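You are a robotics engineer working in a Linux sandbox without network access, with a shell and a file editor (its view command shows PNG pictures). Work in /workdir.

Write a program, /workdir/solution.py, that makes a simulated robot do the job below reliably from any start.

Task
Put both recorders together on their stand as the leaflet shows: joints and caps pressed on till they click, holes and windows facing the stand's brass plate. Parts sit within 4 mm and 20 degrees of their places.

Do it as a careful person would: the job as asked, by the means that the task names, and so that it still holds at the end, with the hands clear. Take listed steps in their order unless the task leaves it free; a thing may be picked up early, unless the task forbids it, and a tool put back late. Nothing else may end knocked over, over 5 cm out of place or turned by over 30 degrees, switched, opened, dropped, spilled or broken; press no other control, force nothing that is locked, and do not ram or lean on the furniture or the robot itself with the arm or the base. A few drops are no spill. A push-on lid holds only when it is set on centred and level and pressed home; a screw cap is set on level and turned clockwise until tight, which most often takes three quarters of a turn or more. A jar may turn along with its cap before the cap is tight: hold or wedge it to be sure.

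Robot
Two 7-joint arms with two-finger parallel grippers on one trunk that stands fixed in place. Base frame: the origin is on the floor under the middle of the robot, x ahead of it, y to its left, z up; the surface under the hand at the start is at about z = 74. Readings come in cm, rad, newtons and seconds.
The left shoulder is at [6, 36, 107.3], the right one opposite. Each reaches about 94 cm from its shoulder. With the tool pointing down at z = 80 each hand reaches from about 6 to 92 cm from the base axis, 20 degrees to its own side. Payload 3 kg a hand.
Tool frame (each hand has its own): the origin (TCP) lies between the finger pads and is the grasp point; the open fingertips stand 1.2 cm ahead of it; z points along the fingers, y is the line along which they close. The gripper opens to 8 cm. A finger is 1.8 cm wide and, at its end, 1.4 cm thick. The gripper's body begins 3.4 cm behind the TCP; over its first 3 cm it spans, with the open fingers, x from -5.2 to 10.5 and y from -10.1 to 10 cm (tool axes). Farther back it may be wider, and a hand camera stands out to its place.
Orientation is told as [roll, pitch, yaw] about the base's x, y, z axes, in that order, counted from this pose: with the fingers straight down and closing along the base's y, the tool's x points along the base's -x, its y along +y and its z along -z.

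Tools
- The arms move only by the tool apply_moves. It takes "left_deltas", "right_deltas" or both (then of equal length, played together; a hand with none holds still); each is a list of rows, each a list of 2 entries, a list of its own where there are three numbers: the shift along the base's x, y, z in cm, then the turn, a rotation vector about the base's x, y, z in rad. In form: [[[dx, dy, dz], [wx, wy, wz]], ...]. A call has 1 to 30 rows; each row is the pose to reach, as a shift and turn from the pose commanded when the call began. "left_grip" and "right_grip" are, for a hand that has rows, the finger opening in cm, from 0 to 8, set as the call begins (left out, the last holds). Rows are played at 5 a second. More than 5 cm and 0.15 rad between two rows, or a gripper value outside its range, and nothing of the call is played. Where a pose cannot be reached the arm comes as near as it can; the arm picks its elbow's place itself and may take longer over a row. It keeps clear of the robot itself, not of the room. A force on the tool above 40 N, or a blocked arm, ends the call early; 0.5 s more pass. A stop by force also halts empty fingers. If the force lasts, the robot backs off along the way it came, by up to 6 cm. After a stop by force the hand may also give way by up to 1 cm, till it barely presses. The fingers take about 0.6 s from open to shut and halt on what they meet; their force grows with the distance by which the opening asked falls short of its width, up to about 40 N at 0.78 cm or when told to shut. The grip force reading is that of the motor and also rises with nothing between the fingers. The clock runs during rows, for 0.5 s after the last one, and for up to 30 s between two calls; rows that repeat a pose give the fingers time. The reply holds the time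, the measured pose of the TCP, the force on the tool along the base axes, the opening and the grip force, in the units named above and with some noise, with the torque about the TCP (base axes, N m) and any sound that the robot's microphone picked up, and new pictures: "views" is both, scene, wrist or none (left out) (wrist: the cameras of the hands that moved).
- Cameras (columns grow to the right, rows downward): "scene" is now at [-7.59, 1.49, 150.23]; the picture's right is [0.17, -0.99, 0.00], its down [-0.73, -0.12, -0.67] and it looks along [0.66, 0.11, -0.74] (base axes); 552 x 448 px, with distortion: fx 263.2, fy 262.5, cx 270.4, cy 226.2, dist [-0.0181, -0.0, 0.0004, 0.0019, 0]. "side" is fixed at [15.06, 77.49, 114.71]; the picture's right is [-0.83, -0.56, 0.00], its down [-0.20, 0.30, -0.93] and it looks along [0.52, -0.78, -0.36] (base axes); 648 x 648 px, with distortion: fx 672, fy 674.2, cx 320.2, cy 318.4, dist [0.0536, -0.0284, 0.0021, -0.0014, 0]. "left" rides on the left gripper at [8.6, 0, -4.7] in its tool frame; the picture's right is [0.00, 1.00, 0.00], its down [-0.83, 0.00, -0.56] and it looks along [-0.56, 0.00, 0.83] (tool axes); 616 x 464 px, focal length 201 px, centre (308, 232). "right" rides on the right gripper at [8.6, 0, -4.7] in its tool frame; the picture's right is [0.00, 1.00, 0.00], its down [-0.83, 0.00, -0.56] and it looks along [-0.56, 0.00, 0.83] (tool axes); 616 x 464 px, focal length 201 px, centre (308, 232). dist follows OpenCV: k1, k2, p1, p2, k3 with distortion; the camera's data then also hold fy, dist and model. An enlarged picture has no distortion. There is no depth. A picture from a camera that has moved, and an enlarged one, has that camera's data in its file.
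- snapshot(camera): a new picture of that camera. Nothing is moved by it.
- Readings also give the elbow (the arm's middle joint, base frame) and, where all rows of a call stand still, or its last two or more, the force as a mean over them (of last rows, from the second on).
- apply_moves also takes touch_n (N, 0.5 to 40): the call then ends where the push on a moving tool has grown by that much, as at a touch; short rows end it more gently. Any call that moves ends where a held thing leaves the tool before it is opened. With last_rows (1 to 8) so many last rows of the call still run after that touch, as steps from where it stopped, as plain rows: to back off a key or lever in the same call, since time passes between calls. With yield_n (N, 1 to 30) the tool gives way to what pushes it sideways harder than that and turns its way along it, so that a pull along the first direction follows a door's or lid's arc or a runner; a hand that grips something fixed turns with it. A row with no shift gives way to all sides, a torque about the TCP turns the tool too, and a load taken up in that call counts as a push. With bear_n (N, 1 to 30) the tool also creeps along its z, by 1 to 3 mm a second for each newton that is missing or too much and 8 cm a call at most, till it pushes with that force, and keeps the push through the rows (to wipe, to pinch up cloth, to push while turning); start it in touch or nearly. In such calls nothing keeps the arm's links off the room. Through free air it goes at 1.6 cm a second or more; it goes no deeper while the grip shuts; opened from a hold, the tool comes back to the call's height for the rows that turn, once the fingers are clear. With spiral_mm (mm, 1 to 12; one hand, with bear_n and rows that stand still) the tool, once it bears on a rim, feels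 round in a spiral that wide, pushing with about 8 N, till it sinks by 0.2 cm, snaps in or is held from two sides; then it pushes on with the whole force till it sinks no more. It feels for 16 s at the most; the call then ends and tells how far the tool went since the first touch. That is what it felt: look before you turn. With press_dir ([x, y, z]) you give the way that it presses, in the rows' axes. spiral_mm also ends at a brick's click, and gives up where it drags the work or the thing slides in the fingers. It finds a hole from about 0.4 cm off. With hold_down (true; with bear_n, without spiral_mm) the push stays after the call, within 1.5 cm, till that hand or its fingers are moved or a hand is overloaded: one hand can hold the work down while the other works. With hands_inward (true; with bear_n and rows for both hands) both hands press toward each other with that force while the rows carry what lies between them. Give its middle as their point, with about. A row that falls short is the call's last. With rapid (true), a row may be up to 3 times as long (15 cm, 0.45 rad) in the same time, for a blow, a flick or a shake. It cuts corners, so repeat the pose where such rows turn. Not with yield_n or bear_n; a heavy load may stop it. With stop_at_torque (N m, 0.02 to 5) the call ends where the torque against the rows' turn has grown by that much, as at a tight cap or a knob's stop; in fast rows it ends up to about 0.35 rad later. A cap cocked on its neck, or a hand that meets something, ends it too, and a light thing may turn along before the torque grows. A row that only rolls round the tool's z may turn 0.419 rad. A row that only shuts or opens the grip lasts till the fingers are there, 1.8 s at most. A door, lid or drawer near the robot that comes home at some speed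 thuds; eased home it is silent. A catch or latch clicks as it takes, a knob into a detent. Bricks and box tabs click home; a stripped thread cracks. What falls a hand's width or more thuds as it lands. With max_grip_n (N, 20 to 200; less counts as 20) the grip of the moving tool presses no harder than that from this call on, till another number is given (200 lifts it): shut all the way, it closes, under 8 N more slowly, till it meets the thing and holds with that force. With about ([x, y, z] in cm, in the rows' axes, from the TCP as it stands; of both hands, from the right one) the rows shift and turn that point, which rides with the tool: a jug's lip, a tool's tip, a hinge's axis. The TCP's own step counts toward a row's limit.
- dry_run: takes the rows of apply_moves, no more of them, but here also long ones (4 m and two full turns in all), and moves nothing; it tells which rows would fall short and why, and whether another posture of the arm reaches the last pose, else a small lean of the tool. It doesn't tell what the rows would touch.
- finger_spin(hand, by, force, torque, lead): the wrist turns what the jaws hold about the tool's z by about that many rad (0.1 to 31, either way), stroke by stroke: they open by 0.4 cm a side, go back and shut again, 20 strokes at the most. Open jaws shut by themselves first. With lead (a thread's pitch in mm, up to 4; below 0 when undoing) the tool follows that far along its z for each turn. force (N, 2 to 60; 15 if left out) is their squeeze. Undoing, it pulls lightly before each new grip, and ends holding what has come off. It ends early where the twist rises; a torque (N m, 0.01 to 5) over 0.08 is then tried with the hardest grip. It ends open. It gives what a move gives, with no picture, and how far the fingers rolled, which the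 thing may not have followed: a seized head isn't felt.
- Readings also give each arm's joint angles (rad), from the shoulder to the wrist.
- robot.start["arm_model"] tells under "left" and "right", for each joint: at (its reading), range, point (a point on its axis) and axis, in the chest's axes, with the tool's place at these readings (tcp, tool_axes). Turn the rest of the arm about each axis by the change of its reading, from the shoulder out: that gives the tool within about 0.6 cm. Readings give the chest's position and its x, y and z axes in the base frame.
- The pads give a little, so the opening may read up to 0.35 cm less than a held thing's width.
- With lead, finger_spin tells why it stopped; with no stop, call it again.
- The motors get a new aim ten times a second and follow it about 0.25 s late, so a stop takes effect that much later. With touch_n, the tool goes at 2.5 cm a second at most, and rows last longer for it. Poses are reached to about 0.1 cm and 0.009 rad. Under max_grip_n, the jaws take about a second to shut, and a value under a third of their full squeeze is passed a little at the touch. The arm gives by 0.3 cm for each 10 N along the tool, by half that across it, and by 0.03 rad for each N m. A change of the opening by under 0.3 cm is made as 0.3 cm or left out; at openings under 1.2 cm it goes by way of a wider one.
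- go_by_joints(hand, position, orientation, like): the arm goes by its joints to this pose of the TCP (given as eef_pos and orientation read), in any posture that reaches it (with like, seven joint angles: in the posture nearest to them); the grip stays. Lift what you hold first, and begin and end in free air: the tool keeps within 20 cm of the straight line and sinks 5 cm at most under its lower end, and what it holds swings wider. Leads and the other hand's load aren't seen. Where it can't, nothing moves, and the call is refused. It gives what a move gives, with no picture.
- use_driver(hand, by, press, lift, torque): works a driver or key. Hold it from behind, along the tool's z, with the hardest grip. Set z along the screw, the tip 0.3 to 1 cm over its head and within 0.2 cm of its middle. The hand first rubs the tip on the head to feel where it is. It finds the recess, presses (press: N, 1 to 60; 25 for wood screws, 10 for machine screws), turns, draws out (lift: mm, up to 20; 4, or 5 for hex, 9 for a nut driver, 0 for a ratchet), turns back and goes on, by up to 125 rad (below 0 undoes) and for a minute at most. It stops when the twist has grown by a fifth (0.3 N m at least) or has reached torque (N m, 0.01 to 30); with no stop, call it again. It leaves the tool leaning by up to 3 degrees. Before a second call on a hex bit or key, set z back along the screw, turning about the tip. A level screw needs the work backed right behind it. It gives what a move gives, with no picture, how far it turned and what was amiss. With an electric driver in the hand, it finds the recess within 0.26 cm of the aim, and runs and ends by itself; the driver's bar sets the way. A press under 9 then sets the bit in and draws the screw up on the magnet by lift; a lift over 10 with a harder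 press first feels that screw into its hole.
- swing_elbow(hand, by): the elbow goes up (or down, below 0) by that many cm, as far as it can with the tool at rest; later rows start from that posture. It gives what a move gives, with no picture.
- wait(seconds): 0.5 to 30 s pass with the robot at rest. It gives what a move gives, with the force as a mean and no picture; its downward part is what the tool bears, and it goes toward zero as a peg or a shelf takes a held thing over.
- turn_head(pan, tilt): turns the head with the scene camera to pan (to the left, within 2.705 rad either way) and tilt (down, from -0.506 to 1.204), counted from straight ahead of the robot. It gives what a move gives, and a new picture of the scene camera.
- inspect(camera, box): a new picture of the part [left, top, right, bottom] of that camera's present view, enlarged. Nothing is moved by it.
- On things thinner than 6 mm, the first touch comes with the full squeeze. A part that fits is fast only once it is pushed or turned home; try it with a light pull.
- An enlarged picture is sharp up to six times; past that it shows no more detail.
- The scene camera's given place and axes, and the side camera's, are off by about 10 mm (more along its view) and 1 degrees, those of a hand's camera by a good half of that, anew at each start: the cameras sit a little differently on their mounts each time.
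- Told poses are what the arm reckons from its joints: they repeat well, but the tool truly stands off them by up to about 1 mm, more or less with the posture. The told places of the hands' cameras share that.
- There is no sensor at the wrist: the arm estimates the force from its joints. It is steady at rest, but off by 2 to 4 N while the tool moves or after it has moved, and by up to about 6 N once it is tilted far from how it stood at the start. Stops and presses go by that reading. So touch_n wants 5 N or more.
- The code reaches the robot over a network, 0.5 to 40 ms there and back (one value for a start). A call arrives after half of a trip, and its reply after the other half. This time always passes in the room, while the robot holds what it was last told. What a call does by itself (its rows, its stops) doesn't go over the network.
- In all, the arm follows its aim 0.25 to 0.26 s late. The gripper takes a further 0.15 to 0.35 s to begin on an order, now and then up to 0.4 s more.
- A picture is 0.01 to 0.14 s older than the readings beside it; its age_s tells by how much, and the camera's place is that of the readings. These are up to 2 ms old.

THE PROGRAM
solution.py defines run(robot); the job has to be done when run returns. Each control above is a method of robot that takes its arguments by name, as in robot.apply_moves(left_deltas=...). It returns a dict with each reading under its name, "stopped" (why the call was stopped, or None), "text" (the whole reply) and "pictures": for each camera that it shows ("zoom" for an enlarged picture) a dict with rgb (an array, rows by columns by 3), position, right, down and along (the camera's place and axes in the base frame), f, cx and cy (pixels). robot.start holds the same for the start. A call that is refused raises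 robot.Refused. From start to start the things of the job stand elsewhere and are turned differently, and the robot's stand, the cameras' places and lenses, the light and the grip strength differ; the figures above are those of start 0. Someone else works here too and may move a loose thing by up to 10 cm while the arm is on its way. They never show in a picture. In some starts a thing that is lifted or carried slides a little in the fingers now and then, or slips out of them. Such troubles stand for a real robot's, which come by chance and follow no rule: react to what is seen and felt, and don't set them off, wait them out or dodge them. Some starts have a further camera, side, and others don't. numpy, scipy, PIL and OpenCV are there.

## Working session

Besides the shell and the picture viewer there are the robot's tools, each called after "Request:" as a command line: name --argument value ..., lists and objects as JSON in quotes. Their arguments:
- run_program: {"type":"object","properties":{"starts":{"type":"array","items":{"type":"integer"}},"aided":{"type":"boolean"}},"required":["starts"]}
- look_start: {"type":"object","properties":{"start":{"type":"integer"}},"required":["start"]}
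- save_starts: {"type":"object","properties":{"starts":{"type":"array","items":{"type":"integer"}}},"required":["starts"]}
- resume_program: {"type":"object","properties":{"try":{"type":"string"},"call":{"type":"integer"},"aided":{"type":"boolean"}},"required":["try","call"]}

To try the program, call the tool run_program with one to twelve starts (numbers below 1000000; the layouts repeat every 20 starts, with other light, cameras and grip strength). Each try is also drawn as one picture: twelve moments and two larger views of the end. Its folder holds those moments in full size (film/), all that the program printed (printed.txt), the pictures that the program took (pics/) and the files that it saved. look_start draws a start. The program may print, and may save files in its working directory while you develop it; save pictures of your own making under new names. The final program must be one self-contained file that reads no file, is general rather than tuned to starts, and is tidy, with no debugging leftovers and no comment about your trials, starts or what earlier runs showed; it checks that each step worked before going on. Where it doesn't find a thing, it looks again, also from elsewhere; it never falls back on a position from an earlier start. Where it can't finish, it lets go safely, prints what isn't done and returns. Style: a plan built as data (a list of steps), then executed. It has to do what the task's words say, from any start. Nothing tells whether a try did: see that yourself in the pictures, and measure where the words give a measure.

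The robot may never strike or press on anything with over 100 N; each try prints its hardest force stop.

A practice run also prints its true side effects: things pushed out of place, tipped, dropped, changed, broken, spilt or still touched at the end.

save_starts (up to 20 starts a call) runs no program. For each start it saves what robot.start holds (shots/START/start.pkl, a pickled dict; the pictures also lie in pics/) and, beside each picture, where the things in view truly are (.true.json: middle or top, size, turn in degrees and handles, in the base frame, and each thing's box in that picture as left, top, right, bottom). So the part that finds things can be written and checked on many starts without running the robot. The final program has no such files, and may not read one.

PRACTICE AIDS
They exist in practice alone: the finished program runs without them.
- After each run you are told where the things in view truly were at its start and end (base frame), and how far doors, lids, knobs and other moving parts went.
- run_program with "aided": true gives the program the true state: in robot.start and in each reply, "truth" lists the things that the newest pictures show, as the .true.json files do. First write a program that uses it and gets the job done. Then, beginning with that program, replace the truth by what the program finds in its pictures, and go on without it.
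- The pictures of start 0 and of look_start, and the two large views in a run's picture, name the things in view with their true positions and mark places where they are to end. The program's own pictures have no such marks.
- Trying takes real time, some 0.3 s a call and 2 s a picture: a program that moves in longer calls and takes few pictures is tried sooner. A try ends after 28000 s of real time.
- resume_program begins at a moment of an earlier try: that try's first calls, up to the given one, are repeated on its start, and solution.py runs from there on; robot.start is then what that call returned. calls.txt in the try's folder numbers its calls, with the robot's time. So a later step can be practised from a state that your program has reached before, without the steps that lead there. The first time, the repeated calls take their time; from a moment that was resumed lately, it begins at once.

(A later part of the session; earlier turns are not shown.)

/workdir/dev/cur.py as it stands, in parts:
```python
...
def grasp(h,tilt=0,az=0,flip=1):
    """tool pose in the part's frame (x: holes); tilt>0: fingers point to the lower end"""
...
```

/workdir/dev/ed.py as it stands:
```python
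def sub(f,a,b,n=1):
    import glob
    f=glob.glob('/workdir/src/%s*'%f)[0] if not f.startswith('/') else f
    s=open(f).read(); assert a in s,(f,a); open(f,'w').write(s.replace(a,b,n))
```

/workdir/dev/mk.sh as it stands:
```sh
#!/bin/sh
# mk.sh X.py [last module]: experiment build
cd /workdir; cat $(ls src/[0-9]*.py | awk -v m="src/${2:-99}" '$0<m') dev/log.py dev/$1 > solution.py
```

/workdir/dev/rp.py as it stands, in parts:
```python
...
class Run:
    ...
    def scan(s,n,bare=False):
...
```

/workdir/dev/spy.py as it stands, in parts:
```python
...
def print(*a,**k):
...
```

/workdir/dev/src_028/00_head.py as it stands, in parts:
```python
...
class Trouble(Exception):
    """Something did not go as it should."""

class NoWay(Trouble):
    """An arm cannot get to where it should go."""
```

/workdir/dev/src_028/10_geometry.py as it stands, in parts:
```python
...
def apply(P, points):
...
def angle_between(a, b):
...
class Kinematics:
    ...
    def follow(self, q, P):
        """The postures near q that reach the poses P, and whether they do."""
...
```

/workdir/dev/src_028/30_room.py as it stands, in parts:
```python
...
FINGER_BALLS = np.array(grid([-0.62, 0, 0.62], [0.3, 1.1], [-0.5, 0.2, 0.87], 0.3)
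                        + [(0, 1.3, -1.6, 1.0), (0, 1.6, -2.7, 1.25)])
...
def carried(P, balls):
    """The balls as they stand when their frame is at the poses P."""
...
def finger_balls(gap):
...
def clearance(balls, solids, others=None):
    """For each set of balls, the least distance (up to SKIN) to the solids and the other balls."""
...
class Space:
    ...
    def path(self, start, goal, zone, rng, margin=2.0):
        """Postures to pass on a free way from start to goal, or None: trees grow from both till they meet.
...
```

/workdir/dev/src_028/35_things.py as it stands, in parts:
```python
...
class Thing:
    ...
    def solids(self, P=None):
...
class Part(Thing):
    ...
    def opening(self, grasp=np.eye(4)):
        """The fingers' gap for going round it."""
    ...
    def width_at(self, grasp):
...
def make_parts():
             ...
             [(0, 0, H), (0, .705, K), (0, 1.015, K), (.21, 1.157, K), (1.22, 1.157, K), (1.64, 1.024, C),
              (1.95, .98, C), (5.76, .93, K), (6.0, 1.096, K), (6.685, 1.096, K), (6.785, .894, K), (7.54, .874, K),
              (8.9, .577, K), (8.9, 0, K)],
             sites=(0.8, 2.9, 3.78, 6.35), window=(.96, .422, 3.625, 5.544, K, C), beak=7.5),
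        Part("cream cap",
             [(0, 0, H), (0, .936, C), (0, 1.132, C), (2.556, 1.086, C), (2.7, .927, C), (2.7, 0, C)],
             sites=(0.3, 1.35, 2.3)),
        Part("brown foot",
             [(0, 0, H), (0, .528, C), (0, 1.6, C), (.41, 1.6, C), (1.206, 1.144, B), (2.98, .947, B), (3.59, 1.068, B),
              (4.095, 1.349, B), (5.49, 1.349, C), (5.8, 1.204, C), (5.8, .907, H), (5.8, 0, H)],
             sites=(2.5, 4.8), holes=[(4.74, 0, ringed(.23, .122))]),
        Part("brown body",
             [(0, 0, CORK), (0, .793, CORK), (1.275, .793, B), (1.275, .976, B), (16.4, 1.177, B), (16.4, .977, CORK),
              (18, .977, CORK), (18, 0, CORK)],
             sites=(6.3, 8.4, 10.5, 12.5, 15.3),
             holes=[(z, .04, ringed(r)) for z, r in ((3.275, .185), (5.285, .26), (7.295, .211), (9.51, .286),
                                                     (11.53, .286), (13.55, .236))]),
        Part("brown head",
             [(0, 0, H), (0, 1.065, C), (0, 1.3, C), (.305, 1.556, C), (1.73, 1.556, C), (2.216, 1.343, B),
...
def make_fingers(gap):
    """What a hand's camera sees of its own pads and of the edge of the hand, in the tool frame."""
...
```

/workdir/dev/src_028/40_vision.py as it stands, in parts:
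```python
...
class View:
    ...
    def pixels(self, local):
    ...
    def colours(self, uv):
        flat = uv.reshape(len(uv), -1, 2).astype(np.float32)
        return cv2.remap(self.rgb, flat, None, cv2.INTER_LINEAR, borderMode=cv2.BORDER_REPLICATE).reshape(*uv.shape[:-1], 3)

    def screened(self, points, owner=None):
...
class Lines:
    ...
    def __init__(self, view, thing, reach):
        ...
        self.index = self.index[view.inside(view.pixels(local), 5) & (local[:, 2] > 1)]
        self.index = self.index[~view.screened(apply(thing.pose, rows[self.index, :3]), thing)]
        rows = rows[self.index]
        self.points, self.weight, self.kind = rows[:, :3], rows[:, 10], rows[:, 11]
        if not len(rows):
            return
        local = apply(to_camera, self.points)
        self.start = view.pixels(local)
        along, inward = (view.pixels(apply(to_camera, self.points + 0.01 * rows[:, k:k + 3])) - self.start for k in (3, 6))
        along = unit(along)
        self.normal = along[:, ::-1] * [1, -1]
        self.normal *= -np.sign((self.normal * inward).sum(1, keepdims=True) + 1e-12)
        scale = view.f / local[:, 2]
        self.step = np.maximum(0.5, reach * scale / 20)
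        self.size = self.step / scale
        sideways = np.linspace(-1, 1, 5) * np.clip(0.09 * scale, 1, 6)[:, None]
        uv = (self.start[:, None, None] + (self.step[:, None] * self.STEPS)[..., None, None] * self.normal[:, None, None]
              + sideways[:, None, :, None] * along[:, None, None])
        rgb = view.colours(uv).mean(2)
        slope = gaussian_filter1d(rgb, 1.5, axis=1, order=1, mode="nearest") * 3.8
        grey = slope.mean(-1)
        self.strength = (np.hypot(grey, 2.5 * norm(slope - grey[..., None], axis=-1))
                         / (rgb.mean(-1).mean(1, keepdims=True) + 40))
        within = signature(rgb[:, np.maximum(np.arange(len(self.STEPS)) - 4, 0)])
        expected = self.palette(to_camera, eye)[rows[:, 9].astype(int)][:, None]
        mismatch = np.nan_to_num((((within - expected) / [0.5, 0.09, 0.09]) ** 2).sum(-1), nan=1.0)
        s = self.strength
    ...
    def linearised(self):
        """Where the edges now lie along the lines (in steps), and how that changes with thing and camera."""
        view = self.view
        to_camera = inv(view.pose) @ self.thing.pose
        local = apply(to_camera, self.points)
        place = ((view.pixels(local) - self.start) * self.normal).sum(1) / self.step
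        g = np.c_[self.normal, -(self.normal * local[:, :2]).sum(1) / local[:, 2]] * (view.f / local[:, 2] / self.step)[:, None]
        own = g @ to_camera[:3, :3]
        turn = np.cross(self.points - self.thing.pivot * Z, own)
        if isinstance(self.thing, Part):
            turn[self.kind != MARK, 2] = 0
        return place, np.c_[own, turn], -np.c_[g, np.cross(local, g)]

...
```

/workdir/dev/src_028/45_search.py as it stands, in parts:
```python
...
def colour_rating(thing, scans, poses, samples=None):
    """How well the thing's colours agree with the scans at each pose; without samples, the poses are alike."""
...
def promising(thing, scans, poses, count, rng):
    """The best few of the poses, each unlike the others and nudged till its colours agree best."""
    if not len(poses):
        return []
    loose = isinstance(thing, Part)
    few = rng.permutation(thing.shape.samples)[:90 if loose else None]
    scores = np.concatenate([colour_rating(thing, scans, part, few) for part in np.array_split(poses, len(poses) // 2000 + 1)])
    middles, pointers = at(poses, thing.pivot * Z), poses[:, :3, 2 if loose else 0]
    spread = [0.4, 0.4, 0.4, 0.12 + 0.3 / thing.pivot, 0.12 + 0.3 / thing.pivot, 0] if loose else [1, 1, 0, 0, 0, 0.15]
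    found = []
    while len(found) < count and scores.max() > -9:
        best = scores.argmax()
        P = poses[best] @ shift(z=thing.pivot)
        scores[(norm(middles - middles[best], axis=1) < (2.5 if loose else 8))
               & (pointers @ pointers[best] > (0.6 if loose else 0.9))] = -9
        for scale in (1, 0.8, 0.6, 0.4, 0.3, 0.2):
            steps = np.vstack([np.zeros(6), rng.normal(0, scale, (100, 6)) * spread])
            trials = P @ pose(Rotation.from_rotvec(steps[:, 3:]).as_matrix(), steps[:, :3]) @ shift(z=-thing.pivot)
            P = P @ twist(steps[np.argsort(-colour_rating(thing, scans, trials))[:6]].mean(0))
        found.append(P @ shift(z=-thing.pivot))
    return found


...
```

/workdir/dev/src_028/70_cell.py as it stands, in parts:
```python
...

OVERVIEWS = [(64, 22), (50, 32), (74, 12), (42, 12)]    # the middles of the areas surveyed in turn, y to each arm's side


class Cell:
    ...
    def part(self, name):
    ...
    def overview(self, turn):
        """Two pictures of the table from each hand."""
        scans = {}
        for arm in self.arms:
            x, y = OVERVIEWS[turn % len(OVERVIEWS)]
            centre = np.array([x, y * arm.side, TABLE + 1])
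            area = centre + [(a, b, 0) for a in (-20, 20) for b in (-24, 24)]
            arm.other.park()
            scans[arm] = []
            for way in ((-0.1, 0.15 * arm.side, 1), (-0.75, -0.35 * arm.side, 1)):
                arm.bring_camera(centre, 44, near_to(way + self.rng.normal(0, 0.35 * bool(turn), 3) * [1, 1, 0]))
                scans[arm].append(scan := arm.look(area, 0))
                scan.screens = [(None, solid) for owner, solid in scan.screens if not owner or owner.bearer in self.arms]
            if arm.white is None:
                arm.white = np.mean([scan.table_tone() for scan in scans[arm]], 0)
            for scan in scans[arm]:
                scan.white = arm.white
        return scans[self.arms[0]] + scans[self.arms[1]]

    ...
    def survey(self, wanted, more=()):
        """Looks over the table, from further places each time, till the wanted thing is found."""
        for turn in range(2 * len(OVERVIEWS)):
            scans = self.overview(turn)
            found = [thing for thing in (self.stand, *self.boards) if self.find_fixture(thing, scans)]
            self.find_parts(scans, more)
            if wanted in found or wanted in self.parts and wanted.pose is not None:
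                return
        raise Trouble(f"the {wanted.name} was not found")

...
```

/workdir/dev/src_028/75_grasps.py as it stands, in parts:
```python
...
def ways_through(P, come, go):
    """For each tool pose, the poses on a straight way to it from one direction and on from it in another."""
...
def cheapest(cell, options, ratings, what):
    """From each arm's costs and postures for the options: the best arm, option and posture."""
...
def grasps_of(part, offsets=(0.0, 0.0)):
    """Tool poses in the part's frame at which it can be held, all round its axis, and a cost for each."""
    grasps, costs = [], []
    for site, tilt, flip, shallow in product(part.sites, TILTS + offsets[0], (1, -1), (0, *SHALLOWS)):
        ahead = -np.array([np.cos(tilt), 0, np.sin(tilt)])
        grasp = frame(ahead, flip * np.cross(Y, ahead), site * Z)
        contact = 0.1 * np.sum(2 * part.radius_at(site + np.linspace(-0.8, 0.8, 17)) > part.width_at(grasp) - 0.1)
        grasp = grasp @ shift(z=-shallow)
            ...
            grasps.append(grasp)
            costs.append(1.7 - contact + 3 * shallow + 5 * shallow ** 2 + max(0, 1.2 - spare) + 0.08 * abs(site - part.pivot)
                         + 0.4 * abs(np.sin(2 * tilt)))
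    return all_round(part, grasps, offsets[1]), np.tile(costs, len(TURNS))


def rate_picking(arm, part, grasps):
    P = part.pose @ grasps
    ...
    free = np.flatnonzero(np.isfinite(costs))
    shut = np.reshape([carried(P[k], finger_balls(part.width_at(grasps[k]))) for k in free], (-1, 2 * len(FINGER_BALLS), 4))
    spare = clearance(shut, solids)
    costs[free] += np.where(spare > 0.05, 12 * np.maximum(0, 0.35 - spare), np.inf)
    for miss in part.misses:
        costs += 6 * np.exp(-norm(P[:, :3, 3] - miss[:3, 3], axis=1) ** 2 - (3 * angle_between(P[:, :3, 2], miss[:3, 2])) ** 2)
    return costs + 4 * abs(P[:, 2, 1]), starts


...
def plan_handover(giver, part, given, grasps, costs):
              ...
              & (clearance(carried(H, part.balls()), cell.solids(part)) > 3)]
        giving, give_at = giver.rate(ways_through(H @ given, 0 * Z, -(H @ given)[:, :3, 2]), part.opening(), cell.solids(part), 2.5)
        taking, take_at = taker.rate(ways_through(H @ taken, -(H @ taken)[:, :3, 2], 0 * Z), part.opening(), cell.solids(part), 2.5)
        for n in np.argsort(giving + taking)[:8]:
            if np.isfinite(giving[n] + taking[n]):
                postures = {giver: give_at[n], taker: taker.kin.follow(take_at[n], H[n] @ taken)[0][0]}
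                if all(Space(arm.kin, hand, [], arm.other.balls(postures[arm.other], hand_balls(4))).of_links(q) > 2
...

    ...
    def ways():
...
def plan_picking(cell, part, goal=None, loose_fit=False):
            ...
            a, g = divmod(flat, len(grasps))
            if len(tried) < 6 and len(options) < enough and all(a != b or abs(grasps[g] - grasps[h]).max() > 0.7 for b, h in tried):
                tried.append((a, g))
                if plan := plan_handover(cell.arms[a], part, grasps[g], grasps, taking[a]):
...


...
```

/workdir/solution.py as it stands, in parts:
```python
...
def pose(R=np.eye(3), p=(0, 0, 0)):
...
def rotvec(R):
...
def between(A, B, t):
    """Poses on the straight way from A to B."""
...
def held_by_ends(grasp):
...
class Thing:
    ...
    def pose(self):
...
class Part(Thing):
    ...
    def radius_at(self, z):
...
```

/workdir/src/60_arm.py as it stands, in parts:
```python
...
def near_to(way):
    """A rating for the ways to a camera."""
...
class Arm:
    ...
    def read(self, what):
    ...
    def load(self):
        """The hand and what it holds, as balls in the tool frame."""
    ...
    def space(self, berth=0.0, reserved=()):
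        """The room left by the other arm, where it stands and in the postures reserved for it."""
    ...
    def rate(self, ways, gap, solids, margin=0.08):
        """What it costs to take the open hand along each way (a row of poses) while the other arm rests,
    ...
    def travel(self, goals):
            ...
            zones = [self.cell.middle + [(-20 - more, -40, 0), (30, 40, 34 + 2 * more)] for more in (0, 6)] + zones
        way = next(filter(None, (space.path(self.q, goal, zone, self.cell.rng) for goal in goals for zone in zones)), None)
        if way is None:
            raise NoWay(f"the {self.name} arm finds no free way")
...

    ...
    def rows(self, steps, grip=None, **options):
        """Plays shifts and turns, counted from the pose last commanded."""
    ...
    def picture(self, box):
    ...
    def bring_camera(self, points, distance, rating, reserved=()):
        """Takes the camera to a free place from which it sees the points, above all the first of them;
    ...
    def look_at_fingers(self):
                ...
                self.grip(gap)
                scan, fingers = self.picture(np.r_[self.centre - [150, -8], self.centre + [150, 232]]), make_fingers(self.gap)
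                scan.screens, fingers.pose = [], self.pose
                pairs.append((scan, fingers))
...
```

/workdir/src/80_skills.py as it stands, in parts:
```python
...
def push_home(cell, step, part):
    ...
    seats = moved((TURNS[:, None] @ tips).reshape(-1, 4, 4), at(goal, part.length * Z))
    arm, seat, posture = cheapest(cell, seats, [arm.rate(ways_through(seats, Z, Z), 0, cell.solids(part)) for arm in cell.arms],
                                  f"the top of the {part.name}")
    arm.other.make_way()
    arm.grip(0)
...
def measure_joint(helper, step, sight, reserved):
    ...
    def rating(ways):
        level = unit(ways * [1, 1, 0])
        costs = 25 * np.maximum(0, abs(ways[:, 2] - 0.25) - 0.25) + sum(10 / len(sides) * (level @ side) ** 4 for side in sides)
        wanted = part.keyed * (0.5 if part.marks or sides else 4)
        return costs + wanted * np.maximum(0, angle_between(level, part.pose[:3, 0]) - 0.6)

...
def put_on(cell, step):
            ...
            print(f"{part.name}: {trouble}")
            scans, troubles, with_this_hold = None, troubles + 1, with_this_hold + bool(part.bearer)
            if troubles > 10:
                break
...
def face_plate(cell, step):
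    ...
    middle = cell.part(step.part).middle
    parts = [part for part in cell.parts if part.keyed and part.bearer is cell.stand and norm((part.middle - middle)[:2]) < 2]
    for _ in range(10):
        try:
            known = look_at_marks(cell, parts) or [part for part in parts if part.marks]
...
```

View /workdir/start0/pics/000_side.png

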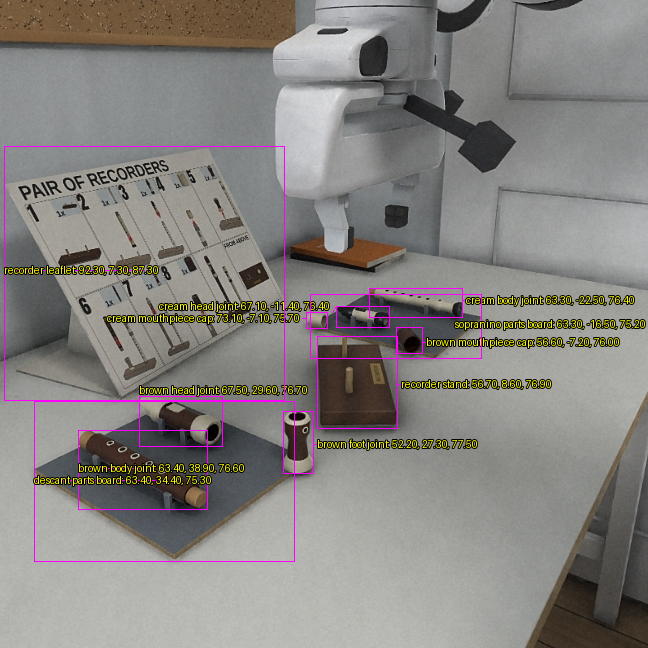

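```bash
cd /workdir; ls shots | head -50 | tr '\n' ' '; python - <<'EOF'
import json,glob,numpy as np
for d in sorted(glob.glob('shots/*'),key=lambda d:int(d.split('/')[1]))[:20]:
    T={}
    for f in glob.glob(d+'/pics/*.true.json'):
        j=json.load(open(f)); j=j if isinstance(j,list) else j.get('things',j)
        for t in j: T[t['name']]=t
    try:
        L=T['recorder leaflet']; m=(np.array(T['sopranino parts board']['centre'])+T['descant parts board']['centre'])/2
        print(d,np.round(np.array(L['centre'])-m,1),L['size'],L['yaw'],np.round(m,1),[ (k,np.round(np.array(v['centre'])-m)[:2].tolist()) for k,v in T.items() if not any(w in k for w in ('joint','cap','board','recorder'))])
    except Exception as e: print(d,'?',e)
EOF
cat dev/f9.py; cat dev/f8.py
```

```text
0 1 10 11 12 13 14 15 16 17 18 19 2 3 4 5 6 7 8 9 shots/0 [29.  -1.6 12. ] [42.0, 19.3, 26.5] -83.0 [63.4  9.  75.2] []
shots/1 [25.6 -6.9 12. ] [42.0, 19.3, 26.5] -90.0 [74.5  3.9 75.2] []
shots/2 ? 'recorder leaflet'
shots/3 [27.4 -2.6 12. ] [42.0, 19.3, 26.5] -87.0 [59.6  4.8 75.2] [('orange jotter', [27.0, -56.0]), ('black jotter', [27.0, -56.0])]
shots/4 ? 'recorder leaflet'
shots/5 ? 'recorder leaflet'
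shots/6 ? 'recorder leaflet'
shots/7 ? 'recorder leaflet'
shots/8 ? 'recorder leaflet'
shots/9 [26.2 -8.  12. ] [42.0, 19.3, 26.5] -89.0 [67.6  0.4 75.2] [('yellow paint bottle', [29.0, 36.0]), ('blue paint bottle', [30.0, 28.0]), ('red paint bottle', [30.0, 44.0])]
shots/10 ? 'recorder leaflet'
shots/11 ? 'recorder leaflet'
shots/12 ? 'recorder leaflet'
shots/13 ? 'recorder leaflet'
shots/14 [ 28.8 -13.8  12. ] [42.0, 19.3, 26.5] -96.0 [63.2  7.9 75.2] []
shots/15 ? 'recorder leaflet'
shots/16 [26.6 -1.6 12. ] [42.0, 19.3, 26.5] -85.0 [66.2  4.  75.2] []
shots/17 [27.3 -3.  12. ] [42.0, 19.3, 26.5] -89.0 [65.6  1.6 75.2] []
shots/18 [28.1 -3.  12. ] [42.0, 19.3, 26.5] -89.0 [66.4 -6.2 75.2] []
shots/19 ? 'recorder leaflet'
from f7 import *
def cases():
    for f in sorted(glob.glob('/workdir/dev/hard_*.pkl')):
        for n,name,poses in pickle.load(open(f,'rb')):
            c=synth(n)
            for t,P in zip(c.things,poses): t.pose=P
            yield n,c,c.part(name)
def can(c,part):
    try: arm,g,q=lib.plan_picking(c,part); return 'E' if held_by_ends(g) else 'ok'
    except Trouble: return '-'
def rough(c,part,amount):
    g,f=grasps_of(part); out=0
    g=g[np.argsort(f)[:3000]]
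    G=np.concatenate([g@spin(s*amount) for s in (1,-1)])
    P=part.pose@G; gap=min(8,part.opening()/np.cos(amount)+1.8*np.tan(amount))
    return sum(np.isfinite(a.rate(ways_through(P,-P[:,:3,2],Z),gap,c.solids(part))[0]).sum() for a in c.arms)
if __name__=='__main__':
  for k,(n,c,part) in enumerate(cases()):
    if k%2!=int(sys.argv[1]): continue
    x,y,_=c.middle; r=[rough(c,part,a) for a in (.45,.7)]
    for d in (1.5,3,30):
        c.room=c.furniture(74-BRUSH,x+16.3+d,y-63,y+75); r.append(can(c,part))
    print(n,part.name,(part.middle-c.middle).round(1)[:2],part.middle[:2].round(),part.pose[:2,2].round(1),*r,flush=True)
"""collect ungraspable cases"""
from f7 import *
cases=[]; C=collections.Counter()
for n in map(int,sys.argv[1:]):
    c=synth(n); rng=c.rng
    for st,part in zip([s for s in PLAN if s.onto],c.parts):
        P0=part.pose
        for mode in ('person','person','drop','drop') if not part.cradled else ('person',):
            part.pose=P0; part.pose=scatter(c,part,rng,mode); part.marks=part.keyed
            try: arm,g,q=lib.plan_picking(c,part); r='ends' if held_by_ends(g) else 'ok'
            except Trouble: r='FAIL'
            C[mode,part.cradled,r]+=1
            if r=='FAIL':
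                B=carried(part.pose,part.balls()); print(n,mode,part.name,(part.middle-c.middle).round(1),part.middle[:2].round(),part.pose[:2,2].round(1),[(t.name,round(float(d),1)) for t in c.things if t is not part and (d:=clearance(B,t.solids()[t in c.boards:]))<2],flush=True)
                cases.append((n,part.name,[t.pose for t in c.things])); pickle.dump(cases,open('/workdir/dev/hard_%s.pkl'%sys.argv[1],'wb'))
        part.pose=c.site(st)[1]; c.note_done(st)
print(C)
```

```bash
cd /workdir/dev; cat > /tmp/e.py <<'EOF'
from ed import sub
sub('35','''             [(0, 0, H), (0, .528, C), (0, 1.6, C), (.41, 1.6, C), (1.206, 1.144, B), (2.98, .947, B), (3.59, 1.068, B),
              (4.095, 1.349, B), (5.49, 1.349, C), (5.8, 1.204, C), (5.8, .907, H), (5.8, 0, H)],
''','''             [(0, 0, H), (0, .528, C), (0, 1.6, C), (.41, 1.6, C), (1.206, 1.144, B), (2.98, .947, B),
              (3.59, 1.068, B), (4.095, 1.349, B), (5.49, 1.349, C), (5.8, 1.204, C), (5.8, .907, H), (5.8, 0, H)],
''')
sub('40','''        return cv2.remap(self.rgb, flat, None, cv2.INTER_LINEAR, borderMode=cv2.BORDER_REPLICATE).reshape(*uv.shape[:-1], 3)
''','''        rgb = cv2.remap(self.rgb, flat, None, cv2.INTER_LINEAR, borderMode=cv2.BORDER_REPLICATE)
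        return rgb.reshape(*uv.shape[:-1], 3)
''')
sub('40','''        along, inward = (view.pixels(apply(to_camera, self.points + 0.01 * rows[:, k:k + 3])) - self.start for k in (3, 6))
''','''        along, inward = (view.pixels(apply(to_camera, self.points + 0.01 * rows[:, k:k + 3])) - self.start
                         for k in (3, 6))
''')
sub('40','''        uv = (self.start[:, None, None] + (self.step[:, None] * self.STEPS)[..., None, None] * self.normal[:, None, None]
''','''        uv = (self.start[:, None, None]
              + (self.step[:, None] * self.STEPS)[..., None, None] * self.normal[:, None, None]
''')
sub('40','''        g = np.c_[self.normal, -(self.normal * local[:, :2]).sum(1) / local[:, 2]] * (view.f / local[:, 2] / self.step)[:, None]
''','''        g = np.c_[self.normal, -(self.normal * local[:, :2]).sum(1) / local[:, 2]]
        g *= (view.f / local[:, 2] / self.step)[:, None]
''')
sub('45','''    scores = np.concatenate([colour_rating(thing, scans, part, few) for part in np.array_split(poses, len(poses) // 2000 + 1)])
''','''    scores = np.concatenate([colour_rating(thing, scans, some, few)
                             for some in np.array_split(poses, len(poses) // 2000 + 1)])
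''')
sub('60','''        way = next(filter(None, (space.path(self.q, goal, zone, self.cell.rng) for goal in goals for zone in zones)), None)
''','''        ways = (space.path(self.q, goal, zone, self.cell.rng) for goal in goals for zone in zones)
        way = next(filter(None, ways), None)
''')
sub('60','''                scan, fingers = self.picture(np.r_[self.centre - [150, -8], self.centre + [150, 232]]), make_fingers(self.gap)
''','''                scan = self.picture(np.r_[self.centre - [150, -8], self.centre + [150, 232]])
                fingers = make_fingers(self.gap)
''')
sub('70','''OVERVIEWS = [(64, 22), (50, 32), (74, 12), (42, 12)]    # the middles of the areas surveyed in turn, y to each arm's side
''','''OVERVIEWS = [(64, 22), (50, 32), (74, 12), (42, 12)]    # middles of the areas surveyed in turn, y to the arm's side
''')
sub('70','''                arm.bring_camera(centre, 44, near_to(way + self.rng.normal(0, 0.35 * bool(turn), 3) * [1, 1, 0]))
''','''                arm.bring_camera(centre, 44, near_to(way + self.rng.normal(0, 0.35 * bool(turn), 3) * [1, 1, 0]))
''')
sub('75','''            costs.append(1.7 - contact + 3 * shallow + 5 * shallow ** 2 + max(0, 1.2 - spare) + 0.08 * abs(site - part.pivot)
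                         + 0.4 * abs(np.sin(2 * tilt)))
''','''            costs.append(1.7 - contact + 3 * shallow + 5 * shallow ** 2 + max(0, 1.2 - spare)
                         + 0.08 * abs(site - part.pivot) + 0.4 * abs(np.sin(2 * tilt)))
''')
sub('75','''    shut = np.reshape([carried(P[k], finger_balls(part.width_at(grasps[k]))) for k in free], (-1, 2 * len(FINGER_BALLS), 4))
    spare = clearance(shut, solids)
''','''    shut = [carried(P[k], finger_balls(part.width_at(grasps[k]))) for k in free]
    spare = clearance(np.reshape(shut, (-1, 2 * len(FINGER_BALLS), 4)), solids)
''')
sub('75','''        costs += 6 * np.exp(-norm(P[:, :3, 3] - miss[:3, 3], axis=1) ** 2 - (3 * angle_between(P[:, :3, 2], miss[:3, 2])) ** 2)
''','''        unlike = np.hypot(norm(P[:, :3, 3] - miss[:3, 3], axis=1), 3 * angle_between(P[:, :3, 2], miss[:3, 2]))
        costs += 6 * np.exp(-unlike ** 2)
''')
sub('75','''        giving, give_at = giver.rate(ways_through(H @ given, 0 * Z, -(H @ given)[:, :3, 2]), part.opening(), cell.solids(part), 2.5)
        taking, take_at = taker.rate(ways_through(H @ taken, -(H @ taken)[:, :3, 2], 0 * Z), part.opening(), cell.solids(part), 2.5)
''','''        G, T, solids = H @ given, H @ taken, cell.solids(part)
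        giving, give_at = giver.rate(ways_through(G, 0 * Z, -G[:, :3, 2]), part.opening(), solids, 2.5)
        taking, take_at = taker.rate(ways_through(T, -T[:, :3, 2], 0 * Z), part.opening(), solids, 2.5)
''')
sub('75','''taker.kin.follow(take_at[n], H[n] @ taken)''','''taker.kin.follow(take_at[n], T[n])''')
sub('75','''            if len(tried) < 6 and len(options) < enough and all(a != b or abs(grasps[g] - grasps[h]).max() > 0.7 for b, h in tried):
''','''            if len(tried) == 6 or len(options) == enough:
                break
            if all(a != b or abs(grasps[g] - grasps[h]).max() > 0.7 for b, h in tried):
''')
sub('80','''    arm, seat, posture = cheapest(cell, seats, [arm.rate(ways_through(seats, Z, Z), 0, cell.solids(part)) for arm in cell.arms],
                                  f"the top of the {part.name}")
''','''    ratings = [arm.rate(ways_through(seats, Z, Z), 0, cell.solids(part)) for arm in cell.arms]
    arm, seat, posture = cheapest(cell, seats, ratings, f"the top of the {part.name}")
''')
sub('80','''        costs = 25 * np.maximum(0, abs(ways[:, 2] - 0.25) - 0.25) + sum(10 / len(sides) * (level @ side) ** 4 for side in sides)
''','''        costs = 25 * np.maximum(0, abs(ways[:, 2] - 0.25) - 0.25)
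        costs += sum(10 / len(sides) * (level @ side) ** 4 for side in sides)
''')
sub('80','''    parts = [part for part in cell.parts if part.keyed and part.bearer is cell.stand and norm((part.middle - middle)[:2]) < 2]
''','''    parts = [part for part in cell.parts
             if part.keyed and part.bearer is cell.stand and norm((part.middle - middle)[:2]) < 2]
''')
sub('00','''class NoWay(Trouble):''','''class Lost(Trouble):
    """A thing is nowhere to be seen."""


class NoWay(Trouble):''')
sub('70','''raise Trouble(f"the {wanted.name} was not found")''','''raise Lost(f"the {wanted.name} was not found")''')
sub('80','''            scans, troubles, with_this_hold = None, troubles + 1, with_this_hold + bool(part.bearer)
            if troubles > 10:''','''            scans, with_this_hold = None, with_this_hold + bool(part.bearer)
            troubles += 4 if isinstance(trouble, Lost) else 1
            if troubles > 10:''')
EOF
PYTHONPATH=. python /tmp/e.py; cd ..; awk 'length>120{print FILENAME":"FNR": "$0}' src/*.py; cat src/[0-9]*.py > /tmp/all.py; python - <<'EOF'
import ast,re
s=open('/tmp/all.py').read(); t=ast.parse(s)
names=set()
for n in ast.walk(t):
    if isinstance(n,(ast.FunctionDef,ast.ClassDef)): names.add(n.name)
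for n in t.body:
    if isinstance(n,ast.Assign):
        for x in ast.walk(n.targets[0]):
            if isinstance(x,ast.Name): names.add(x.id)
    if isinstance(n,(ast.Import,ast.ImportFrom)):
        for a in n.names: names.add(a.asname or a.name)
used={n.id for n in ast.walk(t) if isinstance(n,ast.Name) and isinstance(n.ctx,ast.Load)}|{n.attr for n in ast.walk(t) if isinstance(n,ast.Attribute)}
print(names-used)
st={n.attr for n in ast.walk(t) if isinstance(n,ast.Attribute) and isinstance(n.ctx,ast.Store)}-{n.attr for n in ast.walk(t) if isinstance(n,ast.Attribute) and isinstance(n.ctx,ast.Load)}
print(st)
for f in ast.walk(t):
    if isinstance(f,ast.FunctionDef):
        S={n.id for n in ast.walk(f) if isinstance(n,ast.Name) and isinstance(n.ctx,ast.Store)}|{a.arg for a in f.args.args}
        L={n.id for n in ast.walk(f) if isinstance(n,ast.Name) and isinstance(n.ctx,ast.Load)}
        if S-L-{'_','self'}: print(f.name,S-L)
EOF
grep -n "between(" dev/*.py | grep -v angle_between | head
```

```text
src/35_things.py:85:         return self.length if held_by_ends(grasp) else 2 * self.radius_at(grasp[2, 3] + np.linspace(-0.7, 0.7, 15)).max()
src/70_cell.py:75:                 scan.screens = [(None, solid) for owner, solid in scan.screens if not owner or owner.bearer in self.arms]
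{'__str__', 'between', 'run'}
set()
```

```bash
cd /workdir/dev; cat > /tmp/e.py <<'EOF'
from ed import sub
sub('35','''        return self.length if held_by_ends(grasp) else 2 * self.radius_at(grasp[2, 3] + np.linspace(-0.7, 0.7, 15)).max()
''','''        if held_by_ends(grasp):
            return self.length
        return 2 * self.radius_at(grasp[2, 3] + np.linspace(-0.7, 0.7, 15)).max()
''')
sub('70','''                scan.screens = [(None, solid) for owner, solid in scan.screens if not owner or owner.bearer in self.arms]
''','''                scan.screens = [(None, solid) for owner, solid in scan.screens
                                if not owner or owner.bearer in self.arms]
''')
sub('10','''def between(A, B, t):
    """Poses on the straight way from A to B."""
    t = np.asarray(t, float)[..., None]
    turn = Rotation.from_rotvec(t * rotvec(B[:3, :3] @ A[:3, :3].T)).as_matrix()
    return pose(turn @ A[:3, :3], A[:3, 3] + t * (B[:3, 3] - A[:3, 3]))


''','')
EOF
PYTHONPATH=. python /tmp/e.py; cd ..; sh dev/mk.sh spy.py; python -c "import ast;ast.parse(open('solution.py').read())"; cat dev/br.py; cat dev/lg.sh; ls runs | tail -30 | tr '\n' ' '; df -h /workdir | tail -1
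```

```text
"""brief: the notable lines of run logs"""
import sys,glob,re
for pat in sys.argv[1:]:
  for d in sorted(glob.glob('/workdir/runs/'+pat+'*')):
    try: L=open(d+'/log.txt').read().split('\n')
    except OSError: continue
    print('==',d.split('/')[-1],L[-2][:40])
    for l in L:
        m=re.search(r'err \[([^\]]*)\]',l); e=max(abs(float(x)) for x in m.group(1).split()) if m else 0
        s=re.search(r'slid ([\d.]+)',l)
        if 'settle: False stand' in l and ',' not in l: continue
        if 'press' in l and '!' in l: continue
        if ('>>>' in l and 'Done:' not in l) or ' ! ' in l or ': False' in l and 'find_marks' not in l and 'shut_in' not in l or 'shut_in: True' in l or 'REFUSED' in l or (e>.45 and 'age' not in l and 'settle: True' not in l and l[4:12].strip() and l[:4].strip()) or 'push_home' in l or 'survey' in l or 'set_down' in l or (s and float(s.group(1))>.4) or ('press' in l and ('S' in l.split('|')[-1] or '!' not in l and not re.search('foot|cream body',l))) or 'Error' in l or 'File' in l or 'None' in l:
            print(re.sub(r'\s+[\d.]+ c\s*[\d.]+\s+',' ',l)[:230])
#!/bin/sh
awk -v a=$2 -v b=$3 '$1+0>=a && $1+0<=b' /workdir/runs/$1*/log.txt | sed -E 's/^ *([0-9]+) +[0-9.]+ c *[0-9.]+ +/\1 /' | cut -c1-${4:-170}
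026_start212 026_start213 026_start214 026_start215 026_start216 026_start217 026_start218 026_start219 026_start227 026_start230 026_start232 026_start235 027_start241 027_start243 027_start244 027_start247 027_start252 027_start255 028_start260 028_start262 028_start265 028_start266 028_start268 028_start269 028_start270 028_start271 028_start273 028_start274 028_start276 028_start277 /dev/vda        252G  6.2G   76G   8% /
```

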